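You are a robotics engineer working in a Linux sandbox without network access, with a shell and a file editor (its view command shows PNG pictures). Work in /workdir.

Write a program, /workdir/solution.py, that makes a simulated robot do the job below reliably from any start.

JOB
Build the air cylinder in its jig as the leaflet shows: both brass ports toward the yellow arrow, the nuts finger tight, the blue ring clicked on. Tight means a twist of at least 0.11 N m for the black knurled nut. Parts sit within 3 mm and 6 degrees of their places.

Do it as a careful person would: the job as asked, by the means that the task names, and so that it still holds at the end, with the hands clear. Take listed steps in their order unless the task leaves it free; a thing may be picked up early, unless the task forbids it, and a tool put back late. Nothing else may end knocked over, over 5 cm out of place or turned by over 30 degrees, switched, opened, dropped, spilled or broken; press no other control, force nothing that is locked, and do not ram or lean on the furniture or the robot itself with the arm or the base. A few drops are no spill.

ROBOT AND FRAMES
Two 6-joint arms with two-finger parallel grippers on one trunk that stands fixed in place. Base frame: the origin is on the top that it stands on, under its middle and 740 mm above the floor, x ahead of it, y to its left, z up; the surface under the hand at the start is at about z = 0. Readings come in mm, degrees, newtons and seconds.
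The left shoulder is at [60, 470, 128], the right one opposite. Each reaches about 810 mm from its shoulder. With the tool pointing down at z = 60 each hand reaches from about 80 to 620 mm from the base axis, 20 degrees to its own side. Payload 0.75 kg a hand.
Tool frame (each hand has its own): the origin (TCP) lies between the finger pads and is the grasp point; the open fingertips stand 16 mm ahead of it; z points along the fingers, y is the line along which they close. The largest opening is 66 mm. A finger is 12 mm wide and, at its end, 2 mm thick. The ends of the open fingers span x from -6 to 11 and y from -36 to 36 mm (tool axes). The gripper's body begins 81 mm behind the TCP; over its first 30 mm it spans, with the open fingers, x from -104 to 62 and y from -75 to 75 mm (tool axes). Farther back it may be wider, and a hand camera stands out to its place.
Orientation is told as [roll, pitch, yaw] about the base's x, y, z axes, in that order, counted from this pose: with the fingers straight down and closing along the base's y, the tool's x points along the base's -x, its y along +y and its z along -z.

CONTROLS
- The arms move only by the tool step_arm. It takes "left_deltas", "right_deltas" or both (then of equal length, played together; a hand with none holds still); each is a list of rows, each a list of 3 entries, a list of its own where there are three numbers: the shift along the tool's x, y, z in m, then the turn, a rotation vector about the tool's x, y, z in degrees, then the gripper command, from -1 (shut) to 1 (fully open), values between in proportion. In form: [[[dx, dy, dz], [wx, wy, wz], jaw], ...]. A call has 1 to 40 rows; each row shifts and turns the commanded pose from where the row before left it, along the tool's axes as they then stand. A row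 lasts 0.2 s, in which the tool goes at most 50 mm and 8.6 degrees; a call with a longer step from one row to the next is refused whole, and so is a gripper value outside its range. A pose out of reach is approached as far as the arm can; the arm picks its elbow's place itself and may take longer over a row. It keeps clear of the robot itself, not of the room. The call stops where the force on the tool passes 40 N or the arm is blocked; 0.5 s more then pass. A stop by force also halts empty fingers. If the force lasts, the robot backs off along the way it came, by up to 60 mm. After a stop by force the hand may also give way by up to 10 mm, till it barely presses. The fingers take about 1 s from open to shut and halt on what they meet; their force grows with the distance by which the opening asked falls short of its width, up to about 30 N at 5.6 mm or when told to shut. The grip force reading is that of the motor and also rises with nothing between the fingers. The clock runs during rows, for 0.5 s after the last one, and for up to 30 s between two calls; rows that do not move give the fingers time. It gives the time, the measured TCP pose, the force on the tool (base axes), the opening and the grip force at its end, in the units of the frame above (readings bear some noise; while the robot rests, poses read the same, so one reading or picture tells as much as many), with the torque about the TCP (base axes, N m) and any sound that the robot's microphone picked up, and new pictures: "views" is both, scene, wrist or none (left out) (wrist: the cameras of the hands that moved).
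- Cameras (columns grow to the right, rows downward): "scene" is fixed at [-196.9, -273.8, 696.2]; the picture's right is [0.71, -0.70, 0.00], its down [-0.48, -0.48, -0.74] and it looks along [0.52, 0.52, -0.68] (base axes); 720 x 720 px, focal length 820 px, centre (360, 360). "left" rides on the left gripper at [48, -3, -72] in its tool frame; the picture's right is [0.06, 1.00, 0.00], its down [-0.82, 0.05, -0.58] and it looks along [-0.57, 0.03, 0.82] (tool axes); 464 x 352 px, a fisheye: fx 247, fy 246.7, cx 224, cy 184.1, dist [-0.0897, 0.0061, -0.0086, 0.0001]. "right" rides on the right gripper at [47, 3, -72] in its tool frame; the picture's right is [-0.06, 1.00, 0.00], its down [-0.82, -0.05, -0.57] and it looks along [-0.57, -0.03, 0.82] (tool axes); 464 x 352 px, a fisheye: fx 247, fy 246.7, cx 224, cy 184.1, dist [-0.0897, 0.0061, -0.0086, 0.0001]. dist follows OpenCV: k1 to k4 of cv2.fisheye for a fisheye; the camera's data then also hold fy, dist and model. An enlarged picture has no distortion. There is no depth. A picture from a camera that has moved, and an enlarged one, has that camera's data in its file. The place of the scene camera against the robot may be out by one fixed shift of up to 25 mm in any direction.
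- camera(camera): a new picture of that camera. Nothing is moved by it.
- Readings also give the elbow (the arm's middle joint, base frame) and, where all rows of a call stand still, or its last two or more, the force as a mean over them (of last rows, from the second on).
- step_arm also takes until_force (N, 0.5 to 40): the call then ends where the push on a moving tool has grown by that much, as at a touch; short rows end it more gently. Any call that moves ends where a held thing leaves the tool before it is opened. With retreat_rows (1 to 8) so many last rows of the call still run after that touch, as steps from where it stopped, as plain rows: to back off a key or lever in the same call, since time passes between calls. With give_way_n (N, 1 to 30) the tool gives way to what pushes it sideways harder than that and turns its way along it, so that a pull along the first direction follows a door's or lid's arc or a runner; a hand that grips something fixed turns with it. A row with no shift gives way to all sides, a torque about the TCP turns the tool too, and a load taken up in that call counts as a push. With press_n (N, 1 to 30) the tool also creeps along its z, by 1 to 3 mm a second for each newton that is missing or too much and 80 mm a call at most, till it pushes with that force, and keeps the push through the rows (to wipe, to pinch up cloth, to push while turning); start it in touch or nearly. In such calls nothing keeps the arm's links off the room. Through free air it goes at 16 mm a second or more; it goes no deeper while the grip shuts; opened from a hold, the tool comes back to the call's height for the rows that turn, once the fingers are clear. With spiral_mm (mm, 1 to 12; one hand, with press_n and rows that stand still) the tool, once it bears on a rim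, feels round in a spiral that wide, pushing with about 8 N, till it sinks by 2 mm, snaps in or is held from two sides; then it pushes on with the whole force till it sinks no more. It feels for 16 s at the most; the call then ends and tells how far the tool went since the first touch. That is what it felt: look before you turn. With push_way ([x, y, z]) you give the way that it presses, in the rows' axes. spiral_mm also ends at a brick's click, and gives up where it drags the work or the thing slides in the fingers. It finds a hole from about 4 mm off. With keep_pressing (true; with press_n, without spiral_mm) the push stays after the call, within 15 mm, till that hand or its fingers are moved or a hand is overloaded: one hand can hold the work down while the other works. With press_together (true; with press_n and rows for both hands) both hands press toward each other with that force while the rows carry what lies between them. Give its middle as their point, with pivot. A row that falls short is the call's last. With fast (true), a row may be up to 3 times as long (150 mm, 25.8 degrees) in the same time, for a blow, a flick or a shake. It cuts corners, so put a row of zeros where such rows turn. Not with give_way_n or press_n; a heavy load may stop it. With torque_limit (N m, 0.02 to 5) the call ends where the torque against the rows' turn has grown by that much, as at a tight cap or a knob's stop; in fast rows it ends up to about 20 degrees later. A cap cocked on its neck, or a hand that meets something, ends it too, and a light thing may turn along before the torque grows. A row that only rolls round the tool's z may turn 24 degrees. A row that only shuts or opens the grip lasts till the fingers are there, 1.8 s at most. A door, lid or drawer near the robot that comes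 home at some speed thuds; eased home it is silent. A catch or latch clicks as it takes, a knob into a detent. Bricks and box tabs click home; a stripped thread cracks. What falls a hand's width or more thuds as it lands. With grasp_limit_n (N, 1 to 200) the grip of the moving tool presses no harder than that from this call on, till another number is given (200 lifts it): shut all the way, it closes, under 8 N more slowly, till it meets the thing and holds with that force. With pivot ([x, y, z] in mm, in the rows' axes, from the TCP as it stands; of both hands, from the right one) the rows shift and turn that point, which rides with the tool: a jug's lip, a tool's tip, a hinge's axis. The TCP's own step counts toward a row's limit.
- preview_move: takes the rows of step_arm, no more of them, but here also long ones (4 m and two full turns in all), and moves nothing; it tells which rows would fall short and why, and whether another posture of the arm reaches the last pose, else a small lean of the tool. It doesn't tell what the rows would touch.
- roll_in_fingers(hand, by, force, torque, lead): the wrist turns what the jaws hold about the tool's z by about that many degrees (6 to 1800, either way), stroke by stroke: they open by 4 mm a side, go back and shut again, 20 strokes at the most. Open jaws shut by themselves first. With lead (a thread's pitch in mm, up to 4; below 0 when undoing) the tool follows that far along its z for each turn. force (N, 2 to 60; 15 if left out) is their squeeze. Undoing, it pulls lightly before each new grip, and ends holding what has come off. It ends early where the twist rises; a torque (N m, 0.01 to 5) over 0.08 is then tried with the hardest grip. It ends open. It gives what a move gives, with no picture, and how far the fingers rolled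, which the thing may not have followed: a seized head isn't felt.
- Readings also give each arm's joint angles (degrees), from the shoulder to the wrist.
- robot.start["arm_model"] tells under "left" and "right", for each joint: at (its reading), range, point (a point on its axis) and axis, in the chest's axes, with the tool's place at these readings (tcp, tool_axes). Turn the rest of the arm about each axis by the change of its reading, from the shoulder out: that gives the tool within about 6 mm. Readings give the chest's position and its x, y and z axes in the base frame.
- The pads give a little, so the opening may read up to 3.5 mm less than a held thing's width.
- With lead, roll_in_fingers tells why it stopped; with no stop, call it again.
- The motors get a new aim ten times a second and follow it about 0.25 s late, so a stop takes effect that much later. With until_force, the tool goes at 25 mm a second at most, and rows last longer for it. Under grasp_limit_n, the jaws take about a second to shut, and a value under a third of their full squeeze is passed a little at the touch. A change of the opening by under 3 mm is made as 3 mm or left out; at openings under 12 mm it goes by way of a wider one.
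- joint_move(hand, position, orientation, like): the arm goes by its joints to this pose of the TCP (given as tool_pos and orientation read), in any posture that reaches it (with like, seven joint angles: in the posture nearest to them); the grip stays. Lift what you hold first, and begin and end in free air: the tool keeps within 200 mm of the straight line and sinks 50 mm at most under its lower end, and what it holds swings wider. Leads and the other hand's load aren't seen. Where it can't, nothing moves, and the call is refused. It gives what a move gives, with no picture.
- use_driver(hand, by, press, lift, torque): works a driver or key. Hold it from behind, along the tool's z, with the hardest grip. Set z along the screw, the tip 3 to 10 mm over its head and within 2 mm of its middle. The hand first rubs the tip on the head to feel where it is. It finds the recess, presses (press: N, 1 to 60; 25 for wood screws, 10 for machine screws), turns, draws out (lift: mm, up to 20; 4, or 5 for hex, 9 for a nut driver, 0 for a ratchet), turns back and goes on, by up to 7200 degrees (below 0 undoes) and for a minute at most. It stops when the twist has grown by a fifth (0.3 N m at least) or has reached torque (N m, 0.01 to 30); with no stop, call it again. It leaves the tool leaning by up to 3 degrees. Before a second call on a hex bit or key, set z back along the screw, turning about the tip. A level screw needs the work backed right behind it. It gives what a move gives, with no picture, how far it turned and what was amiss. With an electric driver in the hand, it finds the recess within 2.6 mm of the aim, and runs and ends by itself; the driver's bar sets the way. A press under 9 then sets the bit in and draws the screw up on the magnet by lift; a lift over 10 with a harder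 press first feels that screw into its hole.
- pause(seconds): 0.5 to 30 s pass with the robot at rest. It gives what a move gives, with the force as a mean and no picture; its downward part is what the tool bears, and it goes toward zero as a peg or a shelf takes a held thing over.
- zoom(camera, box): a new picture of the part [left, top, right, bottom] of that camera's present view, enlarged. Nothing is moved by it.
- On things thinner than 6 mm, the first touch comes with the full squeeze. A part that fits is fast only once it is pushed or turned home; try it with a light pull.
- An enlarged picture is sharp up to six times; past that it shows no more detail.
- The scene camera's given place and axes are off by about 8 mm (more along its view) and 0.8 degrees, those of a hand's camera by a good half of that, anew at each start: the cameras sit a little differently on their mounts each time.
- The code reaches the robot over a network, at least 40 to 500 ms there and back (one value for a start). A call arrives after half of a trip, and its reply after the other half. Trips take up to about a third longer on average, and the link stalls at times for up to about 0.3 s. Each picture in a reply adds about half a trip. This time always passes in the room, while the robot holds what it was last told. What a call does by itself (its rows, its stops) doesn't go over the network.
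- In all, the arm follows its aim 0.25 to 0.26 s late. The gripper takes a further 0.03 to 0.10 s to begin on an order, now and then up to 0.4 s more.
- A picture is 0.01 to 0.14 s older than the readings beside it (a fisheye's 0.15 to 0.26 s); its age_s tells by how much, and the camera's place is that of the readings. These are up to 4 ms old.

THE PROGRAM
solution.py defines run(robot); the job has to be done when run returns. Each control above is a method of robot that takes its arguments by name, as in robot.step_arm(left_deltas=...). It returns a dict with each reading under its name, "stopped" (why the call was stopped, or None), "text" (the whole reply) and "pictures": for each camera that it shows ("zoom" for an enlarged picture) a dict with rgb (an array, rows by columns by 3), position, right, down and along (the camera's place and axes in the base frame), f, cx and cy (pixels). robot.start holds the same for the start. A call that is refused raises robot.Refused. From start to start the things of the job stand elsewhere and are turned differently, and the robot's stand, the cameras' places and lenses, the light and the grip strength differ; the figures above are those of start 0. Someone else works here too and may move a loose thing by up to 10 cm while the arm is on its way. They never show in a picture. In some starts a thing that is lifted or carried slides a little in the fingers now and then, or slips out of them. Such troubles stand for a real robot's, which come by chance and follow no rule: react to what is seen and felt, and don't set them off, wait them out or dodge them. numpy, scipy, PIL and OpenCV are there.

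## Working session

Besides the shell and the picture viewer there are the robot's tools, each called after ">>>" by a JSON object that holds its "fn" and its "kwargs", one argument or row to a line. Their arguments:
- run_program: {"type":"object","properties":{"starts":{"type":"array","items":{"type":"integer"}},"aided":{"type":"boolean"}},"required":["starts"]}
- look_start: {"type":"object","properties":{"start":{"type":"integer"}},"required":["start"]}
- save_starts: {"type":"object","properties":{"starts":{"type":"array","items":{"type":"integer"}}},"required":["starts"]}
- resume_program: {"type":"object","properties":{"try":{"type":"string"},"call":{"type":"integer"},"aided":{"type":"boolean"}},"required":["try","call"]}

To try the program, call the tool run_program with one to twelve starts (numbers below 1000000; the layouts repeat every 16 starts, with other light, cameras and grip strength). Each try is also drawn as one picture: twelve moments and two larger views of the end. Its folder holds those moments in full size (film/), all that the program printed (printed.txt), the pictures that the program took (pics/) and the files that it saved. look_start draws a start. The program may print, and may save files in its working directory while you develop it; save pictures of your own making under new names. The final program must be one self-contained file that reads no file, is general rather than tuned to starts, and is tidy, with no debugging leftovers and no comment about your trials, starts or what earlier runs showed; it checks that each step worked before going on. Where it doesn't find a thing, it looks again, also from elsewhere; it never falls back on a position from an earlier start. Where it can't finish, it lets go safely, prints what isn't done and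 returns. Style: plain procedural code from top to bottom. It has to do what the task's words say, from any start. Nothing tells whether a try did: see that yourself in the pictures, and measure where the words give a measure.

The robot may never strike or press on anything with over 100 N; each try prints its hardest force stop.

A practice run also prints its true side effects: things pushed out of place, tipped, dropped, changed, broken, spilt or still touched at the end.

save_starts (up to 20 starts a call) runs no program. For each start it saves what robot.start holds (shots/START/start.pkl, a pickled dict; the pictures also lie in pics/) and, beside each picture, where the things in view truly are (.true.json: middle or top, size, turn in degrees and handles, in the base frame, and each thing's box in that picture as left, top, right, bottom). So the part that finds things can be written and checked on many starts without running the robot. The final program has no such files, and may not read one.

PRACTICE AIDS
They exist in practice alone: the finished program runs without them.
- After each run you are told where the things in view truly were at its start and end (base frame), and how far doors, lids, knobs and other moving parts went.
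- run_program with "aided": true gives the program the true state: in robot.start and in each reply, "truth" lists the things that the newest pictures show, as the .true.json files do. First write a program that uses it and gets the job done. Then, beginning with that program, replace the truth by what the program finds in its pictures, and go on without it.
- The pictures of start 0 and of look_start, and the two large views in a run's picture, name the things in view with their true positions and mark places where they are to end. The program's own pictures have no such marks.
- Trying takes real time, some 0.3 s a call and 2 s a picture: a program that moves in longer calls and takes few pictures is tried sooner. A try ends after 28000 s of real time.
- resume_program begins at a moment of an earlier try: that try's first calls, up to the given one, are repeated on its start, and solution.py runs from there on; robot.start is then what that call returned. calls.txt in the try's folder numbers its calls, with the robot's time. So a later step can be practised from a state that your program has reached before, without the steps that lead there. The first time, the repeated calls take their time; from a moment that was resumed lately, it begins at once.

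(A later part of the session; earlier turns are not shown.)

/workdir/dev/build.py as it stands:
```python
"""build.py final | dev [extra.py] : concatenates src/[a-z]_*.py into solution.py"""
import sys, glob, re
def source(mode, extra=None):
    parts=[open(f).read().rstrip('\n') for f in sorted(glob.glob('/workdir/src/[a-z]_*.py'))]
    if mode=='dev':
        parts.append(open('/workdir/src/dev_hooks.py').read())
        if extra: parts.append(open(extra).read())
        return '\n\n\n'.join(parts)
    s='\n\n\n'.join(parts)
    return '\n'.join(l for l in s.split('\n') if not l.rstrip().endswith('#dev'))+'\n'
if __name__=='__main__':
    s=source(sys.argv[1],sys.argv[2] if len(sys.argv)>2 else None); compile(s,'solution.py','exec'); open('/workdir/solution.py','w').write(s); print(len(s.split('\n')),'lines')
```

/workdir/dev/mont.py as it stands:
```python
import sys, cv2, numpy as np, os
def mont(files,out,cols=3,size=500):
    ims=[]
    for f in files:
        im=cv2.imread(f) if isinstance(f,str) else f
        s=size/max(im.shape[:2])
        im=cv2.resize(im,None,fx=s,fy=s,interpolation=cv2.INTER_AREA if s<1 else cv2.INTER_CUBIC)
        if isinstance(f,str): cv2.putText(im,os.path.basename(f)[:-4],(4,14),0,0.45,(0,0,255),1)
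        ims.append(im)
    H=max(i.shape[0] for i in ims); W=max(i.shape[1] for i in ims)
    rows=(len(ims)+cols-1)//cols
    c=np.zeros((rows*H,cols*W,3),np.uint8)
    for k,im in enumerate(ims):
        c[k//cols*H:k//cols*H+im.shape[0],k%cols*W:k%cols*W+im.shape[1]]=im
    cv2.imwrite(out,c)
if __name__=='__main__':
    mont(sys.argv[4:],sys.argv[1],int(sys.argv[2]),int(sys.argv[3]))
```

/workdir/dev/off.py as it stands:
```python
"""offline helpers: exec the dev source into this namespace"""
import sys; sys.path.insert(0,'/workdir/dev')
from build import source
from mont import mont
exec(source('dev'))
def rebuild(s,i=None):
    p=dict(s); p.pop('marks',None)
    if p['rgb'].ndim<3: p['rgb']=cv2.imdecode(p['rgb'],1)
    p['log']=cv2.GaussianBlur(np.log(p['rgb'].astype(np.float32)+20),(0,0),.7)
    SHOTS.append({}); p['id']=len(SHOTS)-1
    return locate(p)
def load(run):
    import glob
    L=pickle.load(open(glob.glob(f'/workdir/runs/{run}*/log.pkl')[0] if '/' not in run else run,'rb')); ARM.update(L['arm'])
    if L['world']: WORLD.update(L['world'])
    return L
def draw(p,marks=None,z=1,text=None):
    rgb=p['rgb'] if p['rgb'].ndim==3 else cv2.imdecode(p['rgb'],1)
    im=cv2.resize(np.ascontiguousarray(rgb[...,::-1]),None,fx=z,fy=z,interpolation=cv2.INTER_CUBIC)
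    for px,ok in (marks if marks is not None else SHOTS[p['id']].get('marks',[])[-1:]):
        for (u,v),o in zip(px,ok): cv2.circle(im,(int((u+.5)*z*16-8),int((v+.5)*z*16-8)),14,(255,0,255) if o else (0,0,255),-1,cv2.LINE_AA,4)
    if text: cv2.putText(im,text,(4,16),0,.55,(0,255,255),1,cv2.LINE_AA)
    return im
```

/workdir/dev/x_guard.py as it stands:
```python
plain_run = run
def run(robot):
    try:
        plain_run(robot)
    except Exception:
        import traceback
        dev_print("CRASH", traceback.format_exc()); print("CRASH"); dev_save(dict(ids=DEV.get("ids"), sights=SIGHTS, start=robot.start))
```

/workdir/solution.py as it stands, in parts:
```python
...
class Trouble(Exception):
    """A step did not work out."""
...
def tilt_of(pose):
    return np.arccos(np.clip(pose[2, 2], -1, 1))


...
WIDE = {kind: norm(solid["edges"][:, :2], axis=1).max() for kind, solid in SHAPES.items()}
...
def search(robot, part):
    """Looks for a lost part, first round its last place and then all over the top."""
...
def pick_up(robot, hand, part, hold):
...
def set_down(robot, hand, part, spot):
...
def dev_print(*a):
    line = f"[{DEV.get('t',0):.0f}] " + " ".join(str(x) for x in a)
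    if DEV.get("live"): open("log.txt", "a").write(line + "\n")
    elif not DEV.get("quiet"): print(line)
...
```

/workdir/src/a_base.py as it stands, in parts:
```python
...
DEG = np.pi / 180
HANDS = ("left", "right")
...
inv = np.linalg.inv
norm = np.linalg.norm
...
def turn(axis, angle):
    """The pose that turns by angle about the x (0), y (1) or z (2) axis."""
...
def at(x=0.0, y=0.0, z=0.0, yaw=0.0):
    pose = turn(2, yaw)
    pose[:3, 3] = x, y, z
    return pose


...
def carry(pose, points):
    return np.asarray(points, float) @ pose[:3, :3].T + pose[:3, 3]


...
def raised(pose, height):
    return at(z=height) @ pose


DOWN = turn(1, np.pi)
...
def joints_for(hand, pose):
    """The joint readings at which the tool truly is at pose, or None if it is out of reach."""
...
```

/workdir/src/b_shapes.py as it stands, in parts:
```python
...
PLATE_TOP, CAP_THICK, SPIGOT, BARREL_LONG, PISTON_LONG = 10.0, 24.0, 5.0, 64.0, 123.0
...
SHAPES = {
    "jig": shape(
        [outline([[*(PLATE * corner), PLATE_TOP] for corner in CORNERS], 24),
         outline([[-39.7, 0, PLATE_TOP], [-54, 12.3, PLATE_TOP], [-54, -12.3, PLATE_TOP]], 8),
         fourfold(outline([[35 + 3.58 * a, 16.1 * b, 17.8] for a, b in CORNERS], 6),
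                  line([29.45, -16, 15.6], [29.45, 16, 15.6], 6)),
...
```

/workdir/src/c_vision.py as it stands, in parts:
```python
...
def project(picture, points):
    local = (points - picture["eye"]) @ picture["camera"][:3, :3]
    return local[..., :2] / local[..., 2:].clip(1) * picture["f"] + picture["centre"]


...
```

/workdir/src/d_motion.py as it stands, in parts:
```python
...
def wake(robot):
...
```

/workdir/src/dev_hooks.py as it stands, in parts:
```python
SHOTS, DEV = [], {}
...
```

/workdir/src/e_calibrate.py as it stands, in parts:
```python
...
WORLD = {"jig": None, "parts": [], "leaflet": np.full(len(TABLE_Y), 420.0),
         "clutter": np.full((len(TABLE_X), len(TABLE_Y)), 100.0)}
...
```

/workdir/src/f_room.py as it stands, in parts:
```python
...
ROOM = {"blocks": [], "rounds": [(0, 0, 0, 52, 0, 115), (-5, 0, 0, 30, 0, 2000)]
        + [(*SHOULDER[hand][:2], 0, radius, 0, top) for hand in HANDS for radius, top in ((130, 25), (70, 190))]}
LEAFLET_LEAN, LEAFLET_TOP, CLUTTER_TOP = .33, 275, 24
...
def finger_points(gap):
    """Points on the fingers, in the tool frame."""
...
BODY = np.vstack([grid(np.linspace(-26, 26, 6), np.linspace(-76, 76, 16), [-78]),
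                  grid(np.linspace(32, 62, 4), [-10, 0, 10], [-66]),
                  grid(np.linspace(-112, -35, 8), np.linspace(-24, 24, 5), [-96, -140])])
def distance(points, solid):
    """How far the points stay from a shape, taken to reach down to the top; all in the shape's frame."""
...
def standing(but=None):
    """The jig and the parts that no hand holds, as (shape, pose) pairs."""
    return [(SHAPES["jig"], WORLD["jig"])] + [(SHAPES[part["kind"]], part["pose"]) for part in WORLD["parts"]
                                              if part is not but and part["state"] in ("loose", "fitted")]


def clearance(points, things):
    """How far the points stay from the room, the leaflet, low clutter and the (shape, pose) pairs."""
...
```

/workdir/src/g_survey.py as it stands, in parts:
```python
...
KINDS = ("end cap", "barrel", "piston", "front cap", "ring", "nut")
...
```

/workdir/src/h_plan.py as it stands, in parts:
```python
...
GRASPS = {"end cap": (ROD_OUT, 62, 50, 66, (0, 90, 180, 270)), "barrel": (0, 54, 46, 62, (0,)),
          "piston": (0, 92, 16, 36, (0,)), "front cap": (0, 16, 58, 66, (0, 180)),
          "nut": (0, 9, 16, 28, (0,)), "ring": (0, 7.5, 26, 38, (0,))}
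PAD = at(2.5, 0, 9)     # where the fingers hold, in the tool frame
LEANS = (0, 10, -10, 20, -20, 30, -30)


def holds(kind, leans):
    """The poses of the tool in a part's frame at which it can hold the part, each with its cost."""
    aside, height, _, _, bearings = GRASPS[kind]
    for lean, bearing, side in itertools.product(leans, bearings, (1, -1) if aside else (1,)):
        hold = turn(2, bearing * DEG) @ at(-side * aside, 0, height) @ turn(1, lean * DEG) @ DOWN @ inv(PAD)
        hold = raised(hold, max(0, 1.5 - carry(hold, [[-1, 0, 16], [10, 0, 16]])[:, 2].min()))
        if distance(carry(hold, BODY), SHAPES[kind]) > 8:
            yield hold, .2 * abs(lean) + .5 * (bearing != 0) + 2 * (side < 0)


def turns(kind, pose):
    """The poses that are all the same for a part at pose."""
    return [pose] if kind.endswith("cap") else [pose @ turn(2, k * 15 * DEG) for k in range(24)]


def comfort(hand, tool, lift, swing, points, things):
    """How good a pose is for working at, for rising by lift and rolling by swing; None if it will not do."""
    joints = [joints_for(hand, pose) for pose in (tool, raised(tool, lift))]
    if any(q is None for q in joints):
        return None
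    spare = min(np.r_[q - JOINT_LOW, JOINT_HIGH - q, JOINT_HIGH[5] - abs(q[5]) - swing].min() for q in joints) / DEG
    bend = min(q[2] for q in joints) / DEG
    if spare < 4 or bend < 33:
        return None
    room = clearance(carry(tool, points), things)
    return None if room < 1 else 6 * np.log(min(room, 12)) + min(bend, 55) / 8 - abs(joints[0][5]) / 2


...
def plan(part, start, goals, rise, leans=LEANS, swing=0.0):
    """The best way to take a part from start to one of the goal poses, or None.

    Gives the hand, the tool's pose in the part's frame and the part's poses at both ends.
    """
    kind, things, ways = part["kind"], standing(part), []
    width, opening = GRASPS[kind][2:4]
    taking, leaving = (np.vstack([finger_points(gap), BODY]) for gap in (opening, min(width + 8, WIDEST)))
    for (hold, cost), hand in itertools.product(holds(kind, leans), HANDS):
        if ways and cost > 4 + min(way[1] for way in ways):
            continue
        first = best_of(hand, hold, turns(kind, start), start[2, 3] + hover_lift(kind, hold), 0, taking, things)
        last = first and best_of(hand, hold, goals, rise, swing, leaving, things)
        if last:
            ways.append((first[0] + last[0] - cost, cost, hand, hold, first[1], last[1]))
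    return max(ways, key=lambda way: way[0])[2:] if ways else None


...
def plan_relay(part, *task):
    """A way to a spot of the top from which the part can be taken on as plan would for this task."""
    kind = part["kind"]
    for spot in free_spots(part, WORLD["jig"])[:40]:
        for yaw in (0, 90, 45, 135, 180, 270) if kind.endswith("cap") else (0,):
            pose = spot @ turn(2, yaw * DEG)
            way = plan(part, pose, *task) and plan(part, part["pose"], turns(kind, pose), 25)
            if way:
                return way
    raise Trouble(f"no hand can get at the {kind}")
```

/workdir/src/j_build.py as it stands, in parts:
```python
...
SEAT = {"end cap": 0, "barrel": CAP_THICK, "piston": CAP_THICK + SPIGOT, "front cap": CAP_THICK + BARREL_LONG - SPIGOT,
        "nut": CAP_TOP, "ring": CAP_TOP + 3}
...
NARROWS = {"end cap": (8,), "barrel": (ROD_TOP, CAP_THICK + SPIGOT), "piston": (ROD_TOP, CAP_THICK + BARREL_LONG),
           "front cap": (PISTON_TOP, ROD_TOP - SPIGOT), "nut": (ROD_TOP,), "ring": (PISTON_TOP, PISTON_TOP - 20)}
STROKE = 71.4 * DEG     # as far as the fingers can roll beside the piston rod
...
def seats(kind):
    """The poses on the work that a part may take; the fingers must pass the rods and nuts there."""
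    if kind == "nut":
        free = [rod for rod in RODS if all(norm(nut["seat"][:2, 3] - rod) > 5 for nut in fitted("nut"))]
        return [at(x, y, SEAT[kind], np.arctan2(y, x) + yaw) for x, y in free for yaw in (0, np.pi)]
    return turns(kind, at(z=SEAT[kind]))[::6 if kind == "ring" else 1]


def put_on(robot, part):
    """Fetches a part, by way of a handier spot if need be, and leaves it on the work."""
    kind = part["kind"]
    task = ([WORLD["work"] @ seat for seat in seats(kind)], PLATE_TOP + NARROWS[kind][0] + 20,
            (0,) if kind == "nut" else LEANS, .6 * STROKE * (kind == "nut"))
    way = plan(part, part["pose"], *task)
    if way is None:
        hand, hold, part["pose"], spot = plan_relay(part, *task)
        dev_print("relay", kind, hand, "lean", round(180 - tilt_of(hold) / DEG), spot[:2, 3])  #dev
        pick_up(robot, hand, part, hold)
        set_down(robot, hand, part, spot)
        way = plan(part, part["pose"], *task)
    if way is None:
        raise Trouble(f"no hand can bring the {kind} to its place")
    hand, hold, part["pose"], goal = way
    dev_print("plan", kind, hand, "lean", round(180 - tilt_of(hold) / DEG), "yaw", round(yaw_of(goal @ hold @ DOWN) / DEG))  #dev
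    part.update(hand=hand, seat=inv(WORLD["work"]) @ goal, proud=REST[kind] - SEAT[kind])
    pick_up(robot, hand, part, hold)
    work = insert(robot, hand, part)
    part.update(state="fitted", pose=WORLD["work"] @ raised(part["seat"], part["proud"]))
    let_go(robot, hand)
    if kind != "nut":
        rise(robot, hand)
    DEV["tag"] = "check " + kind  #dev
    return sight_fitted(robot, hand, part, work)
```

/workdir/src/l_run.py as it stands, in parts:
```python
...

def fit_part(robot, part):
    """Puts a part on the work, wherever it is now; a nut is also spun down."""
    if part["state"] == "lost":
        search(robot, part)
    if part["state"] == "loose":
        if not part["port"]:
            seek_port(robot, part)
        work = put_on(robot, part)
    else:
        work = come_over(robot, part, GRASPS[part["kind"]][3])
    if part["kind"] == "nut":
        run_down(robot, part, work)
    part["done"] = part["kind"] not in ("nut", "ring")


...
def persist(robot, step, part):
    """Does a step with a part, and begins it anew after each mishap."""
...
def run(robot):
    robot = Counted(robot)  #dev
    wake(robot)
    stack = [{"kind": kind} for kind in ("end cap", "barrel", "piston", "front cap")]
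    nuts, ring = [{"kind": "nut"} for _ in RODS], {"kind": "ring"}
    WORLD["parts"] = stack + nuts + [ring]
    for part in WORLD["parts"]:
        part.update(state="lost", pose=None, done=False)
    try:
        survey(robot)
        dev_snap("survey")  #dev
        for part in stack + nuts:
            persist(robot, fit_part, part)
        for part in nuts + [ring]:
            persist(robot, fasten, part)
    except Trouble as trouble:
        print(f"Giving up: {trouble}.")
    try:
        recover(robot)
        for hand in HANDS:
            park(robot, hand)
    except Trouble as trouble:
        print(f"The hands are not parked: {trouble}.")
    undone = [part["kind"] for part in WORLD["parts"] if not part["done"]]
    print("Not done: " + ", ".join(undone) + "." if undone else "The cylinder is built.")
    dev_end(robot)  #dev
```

View /workdir/dev/out.png

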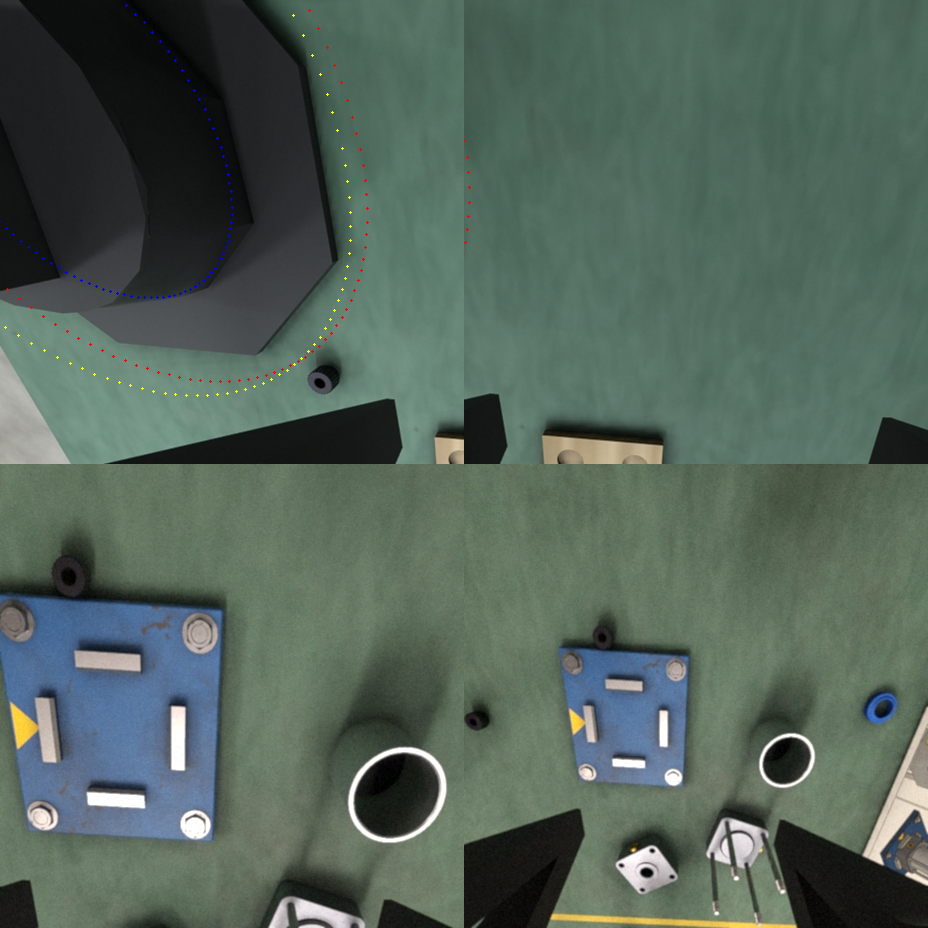

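```bash
cd /workdir && export OMP_NUM_THREADS=1 && cat > /tmp/t.py <<'EOF'
exec(open('/workdir/dev/off.py').read())
L=load('009_start6'); xy=(100,400)
ps=[rebuild(L['shots'][i]) for i in L['extra']['ids']]
ps.sort(key=lambda p: norm(project(p,np.array([[*xy,0.]]))[0]-232)/p['f']*1000-p['f']/5); p=ps[0]
for u,v in ((337,261),(331,259),(258,354),(303,68),(298,64),(118,343),(323,379),(253,222),(207,287),(219,100)):
    d=p['camera'][:3,:3]@np.r_[(np.array([u,v])-p['centre'])/p['f'],1]
    print((u,v),[((p['eye']+d*(z-p['eye'][2])/d[2])[:2]-[60,470]).round() for z in (0,10,20,75)])
for run in ('009_start6','009_start7','009_start3','013_start2'):
    L=load(run); print(run, WORLD['jig'][:2,3].round(1), WORLD['leaflet'][::20], [(q['kind'],q['pose'][:2,3].round(1).tolist()) for q in WORLD['parts'] if q['kind']=='nut' and q['pose'] is not None])
EOF
python3 /tmp/t.py
```

```text
(337, 261) [array([106., -46.]), array([111., -44.]), array([115., -42.]), array([139., -32.])]
(331, 259) [array([103., -45.]), array([107., -43.]), array([112., -41.]), array([136., -31.])]
(258, 354) [array([  42., -108.]), array([  48., -104.]), array([  55., -100.]), array([ 90., -79.])]
(303, 68) [array([107.,  41.]), array([111.,  40.]), array([115.,  39.]), array([139.,  34.])]
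(298, 64) [array([104.,  42.]), array([109.,  41.]), array([113.,  40.]), array([137.,  35.])]
(118, 343) [array([ -49., -108.]), array([ -40., -104.]), array([ -31., -100.]), array([ 20., -79.])]
(323, 379) [array([  82., -122.]), array([  87., -118.]), array([  92., -113.]), array([120., -90.])]
(253, 222) [array([ 62., -29.]), array([ 68., -28.]), array([ 73., -26.]), array([105., -19.])]
(207, 287) [array([ 23., -67.]), array([ 30., -65.]), array([ 37., -62.]), array([ 75., -49.])]
(219, 100) [array([61., 25.]), array([66., 25.]), array([72., 24.]), array([104.,  22.])]
009_start6 [255.4  28.3] [420. 420. 420. 420. 420. 420. 420. 420. 420. 420. 420. 420. 420. 420. 420.] []
009_start7 [249.9  36.6] [420. 420. 420. 420. 420. 420. 420. 420. 420. 420. 420. 420. 420. 420. 420.] []Traceback (most recent call last):
  File "/tmp/t.py", line 9, in <module>
    L=load(run); print(run, WORLD['jig'][:2,3].round(1), WORLD['leaflet'][::20], [(q['kind'],q['pose'][:2,3].round(1).tolist()) for q in WORLD['parts'] if q['kind']=='nut' and q['pose'] is not None])
                            ~~~~~~~~~~~~^^^^^^
TypeError: 'NoneType' object is not subscriptable
```

```bash
cd /workdir && export OMP_NUM_THREADS=1 && python3 - <<'EOF'
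p='src/f_room.py'; s=open(p).read()
s=s.replace("((130, 25), (70, 190))","((114, 22), (76, 190))")
open(p,'w').write(s)
p='src/h_plan.py'; s=open(p).read()
a=s.index('def holds'); b=s.index('def turns')
s=s[:a]+'''def holds(kind, leans):
    """The poses of the tool in a part's frame at which it can hold the part, with their costs, cheapest first."""
    aside, height, _, _, bearings = GRASPS[kind]
    shifts = ((0, 0), (3, 0), (3, 3)) if kind in ("nut", "ring") else ((0, 0),)
    found = []
    for lean, bearing, side, (x, z) in itertools.product(leans, bearings, (1, -1) if aside else (1,), shifts):
        hold = turn(2, bearing * DEG) @ at(-side * aside, 0, height) @ turn(1, lean * DEG) @ DOWN @ inv(PAD @ at(x))
        hold = raised(hold, z + max(0, 1.5 - carry(hold, [[-1, 0, 16], [10, 0, 16]])[:, 2].min()))
        if distance(carry(hold, BODY), SHAPES[kind]) > 8:
            found.append((hold, .2 * abs(lean) + .5 * (bearing != 0) + 2 * (side < 0) + x + z))
    return sorted(found, key=lambda item: item[1])


'''+s[b:]
s=s.replace('''        if ways and cost > 4 + min(way[1] for way in ways):
            continue
''','''        if ways and max(way[0] for way in ways) > EASY - cost:
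            break
''').replace("ways.append((first[0] + last[0] - cost, cost, hand, hold, first[1], last[1]))","ways.append((first[0] + last[0] - cost, hand, hold, first[1], last[1]))").replace("key=lambda way: way[0])[2:] if ways","key=lambda way: way[0])[1:] if ways")
s=s.replace("LEANS = (0, 10, -10, 20, -20, 30, -30)\n","LEANS = (0, 10, -10, 20, -20, 30, -30)\nEASY = 42               # the comfort of a way with ample room and reach at both ends\n")
open(p,'w').write(s)
EOF
timeout 550 python3 dev/t_plan.py
```

```text
0 6s e:l0 b:l0 p:l10 f:r20 n:l0 n:r0 n:l0 n:l0 r:l0
1 6s e:l0 b:l0 p:r10 f:r0 n:l0 n:l0 n:l0 n:l0>[380   0]r0 r:r0
2 5s e:l0 b:l0 p:l0 f:l0 n:l0 n:l0 n:l0 n:l0 r:l20
3 4s e:r10 b:l0 p:l0 f:l0 n:r0 n:l0(r5) n:l0 n:l0 r:l0
4 4s e:l0 b:l0 p:l0 f:r0 n:l0 n:l0 n:l0 n:l0 r:l0
5 4s e:l0 b:l10 p:l10 f:r20 n:l0 n:l0 n:l0 n:l0 r:r10
6 3s e:l0 b:r10 p:l0 f:l10 n:l0 n:l0 n:l0 n:l0 r:l0
7 78s e:r0 b:l0 p:l0 f:r20 n:r0 n:l0 nut:NONE n:l0 r:l10
8 3s e:l0 b:l0 p:l0 f:r20 n:l0 n:l0 n:l0 n:l0 r:r10
9 5s e:l0 b:r10 p:l0 f:l10 n:l0 n:l0 n:l0 n:l0 r:l20(r2)
10 5s e:l0 b:l0 p:l0 f:r0 n:l0 n:l0 n:l0 n:l0 r:l10
11 5s e:r0 b:r10 p:l0 f:l10 n:l0 n:r0 n:l0 n:l0 r:l0
12 5s e:l0 b:l10 p:l0 f:l0 n:l0 n:r0 n:l0 n:l0 r:r10
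13 3s e:r0 b:r10 p:l0 f:r30>[410  30]l0 n:l0 n:r0 n:l0 n:l0 r:l0
14 3s e:l0 b:l0 p:l0 f:r0 n:l0 n:l0 n:l0 n:l0 r:l0
15 4s e:l0 b:r10 p:l0 f:r20 n:l0 n:l0 n:l0 n:l0 r:l0
```

```bash
cd /workdir && export OMP_NUM_THREADS=1 && cat > /tmp/t.py <<'EOF'
exec(open('/workdir/dev/off.py').read())
r=pickle.load(open('shots/7/start.pkl','rb'))
class R: start=r
wake(R); DEV['quiet']=True
WORLD['leaflet'][:]=600; WORLD['jig']=at(253,37); WORLD['work']=raised(WORLD['jig'],PLATE_TOP)
WORLD['parts']=[dict(kind=k,pose=WORLD['work']@at(z=SEAT[k]),state='fitted') for k in KINDS[:4]]
for lean in (0,10,20,30,-10,-20,-30):
  for hold,cost in holds('nut',(lean,)):
    res=[]
    for k,pose in enumerate(turns('nut',at(237,104.4))):
        tool=pose@hold; pts=carry(tool,np.vstack([finger_points(28),BODY]))
        res.append((round(clearance(pts,standing()),1),k*15,round(clearance(pts,standing()[:1]),1),[h[0] for h in HANDS if joints_for(h,tool) is not None]))
    print(lean,cost,sorted(res)[-2:])
EOF
python3 /tmp/t.py 2>&1 | sed 's/np.float64//g'
```

```text
0 0.0 [((-8.0), 300, (-4.0), ['l']), ((-8.0), 315, (-5.6), ['l'])]
0 3.0 [((-8.0), 270, (0.0), ['l', 'r']), ((-6.6), 60, (-4.0), ['l'])]
0 6.0 [((-6.6), 60, (-3.8), ['l']), ((-5.0), 255, (-2.4), ['l'])]
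10 2.0 [((-6.6), 60, (-6.6), ['l']), ((-6.6), 120, (-6.6), [])]
10 5.0 [((-4.8), 120, (-4.8), []), ((-4.2), 90, (1.8), ['l'])]
10 8.0 [((-3.6), 60, (-3.6), ['l']), ((-3.6), 120, (-3.6), [])]
20 4.0 [((-4.7), 105, (-4.7), ['l']), ((-1.4), 90, (-1.4), ['l'])]
20 7.0 [((-2.5), 105, (-2.5), ['l']), ((1.4), 90, (1.4), ['l'])]
20 10.0 [((-1.7), 105, (-1.7), ['l']), ((1.4), 90, (1.4), ['l'])]
30 6.0 [((-3.0), 105, (-3.0), []), ((-2.0), 90, (-2.0), ['l'])]
30 9.0 [((-3.0), 105, (-3.0), []), ((0.6), 90, (0.6), ['l'])]
30 12.0 [((-0.2), 105, (-0.2), []), ((0.6), 90, (0.6), ['l'])]
-10 2.0 [((-1.7), 255, (-1.7), ['l']), ((-1.3), 270, (2.0), ['l'])]
-10 5.0 [((-3.4), 285, (-3.4), ['l']), ((-3.3), 270, (-0.3), ['l'])]
-10 8.0 [((-3.4), 285, (-3.4), ['l']), ((-3.3), 270, (0.4), ['l'])]
-20 4.0 [((-1.6), 255, (-1.6), ['l']), ((0.4), 270, (2.3), ['l'])]
-20 7.0 [((-4.3), 285, (-4.3), ['l']), ((-0.5), 270, (-0.5), ['l'])]
-20 10.0 [((-1.7), 285, (-1.7), ['l']), ((-0.5), 270, (-0.5), ['l'])]
-30 6.0 [((-2.4), 285, (-2.4), []), ((1.5), 270, (1.5), ['l'])]
-30 9.0 [((-3.0), 285, (-3.0), []), ((-1.1), 270, (-1.1), ['l'])]
-30 12.0 [((-1.8), 285, (-1.8), ['l']), ((0.0), 270, (0.0), ['l'])]
```

```bash
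cd /workdir && export OMP_NUM_THREADS=1 && python3 - <<'EOF'
p='src/h_plan.py'; s=open(p).read()
s=s.replace("return None if room < 1 else","return None if room < .3 else").replace('WORLD["jig"])[:40]','WORLD["jig"])[:20]')
open(p,'w').write(s)
p='src/j_build.py'; s=open(p).read()
a=s.index('def put_on'); b=s.index('    hand, hold, part["pose"], goal = way')
s=s[:a]+'''def task(kind):
    """What plan needs to know of a part's way to the work: goals, rise, leans and swing."""
    goals, height = [WORLD["work"] @ seat for seat in seats(kind)], PLATE_TOP + NARROWS[kind][0] + 20
    return (goals, height, (0,), .6 * STROKE) if kind == "nut" else (goals, height, LEANS, 0)


def relay(robot, part):
    """Moves a part to a spot from which it can go straight to the work."""
    hand, hold, part["pose"], spot = plan_relay(part, *task(part["kind"]))
    dev_print("relay", part["kind"], hand, "lean", round(180 - tilt_of(hold) / DEG), spot[:2, 3])  #dev
    pick_up(robot, hand, part, hold)
    set_down(robot, hand, part, spot)


def put_on(robot, part):
    """Fetches a part, by way of a handier spot if need be, and leaves it on the work."""
    kind = part["kind"]
    way = plan(part, part["pose"], *task(kind))
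    if way is None:
        relay(robot, part)
        way = plan(part, part["pose"], *task(kind))
    if way is None:
        raise Trouble(f"no hand can bring the {kind} to its place")
'''+s[b:]
open(p,'w').write(s)
p='src/l_run.py'; s=open(p).read()
s=s.replace('''def fit_part(robot, part):''','''def clear_jig(robot, part):
    """Takes a small part away from the jig's edge, where the cylinder would stand in the hand's way."""
    if part["state"] == "lost":
        search(robot, part)
    if distance(carry(inv(WORLD["jig"]), [part["pose"][:3, 3]]), SHAPES["jig"]) < WIDE[part["kind"]] + 8:
        relay(robot, part)


def fit_part(robot, part):''')
s=s.replace('''        for part in stack + nuts:
''','''        for part in nuts + [ring]:
            persist(robot, clear_jig, part)
        for part in stack + nuts:
''')
open(p,'w').write(s)
EOF
python3 dev/build.py dev dev/x_guard.py; python3 - <<'EOF'
import ast,builtins,sys
src=open('/workdir/solution.py').read(); t=ast.parse(src)
defined=set(dir(builtins))
for n in ast.walk(t):
    if isinstance(n,(ast.FunctionDef,ast.ClassDef)): defined.add(n.name)
    if isinstance(n,ast.Name) and isinstance(n.ctx,ast.Store): defined.add(n.id)
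    if isinstance(n,ast.arg): defined.add(n.arg)
    if isinstance(n,ast.alias): defined.add((n.asname or n.name).split('.')[0])
    if isinstance(n,ast.ExceptHandler) and n.name: defined.add(n.name)
print({n.id for n in ast.walk(t) if isinstance(n,ast.Name) and n.id not in defined})
EOF
```

```text
1817 lines
set()
```

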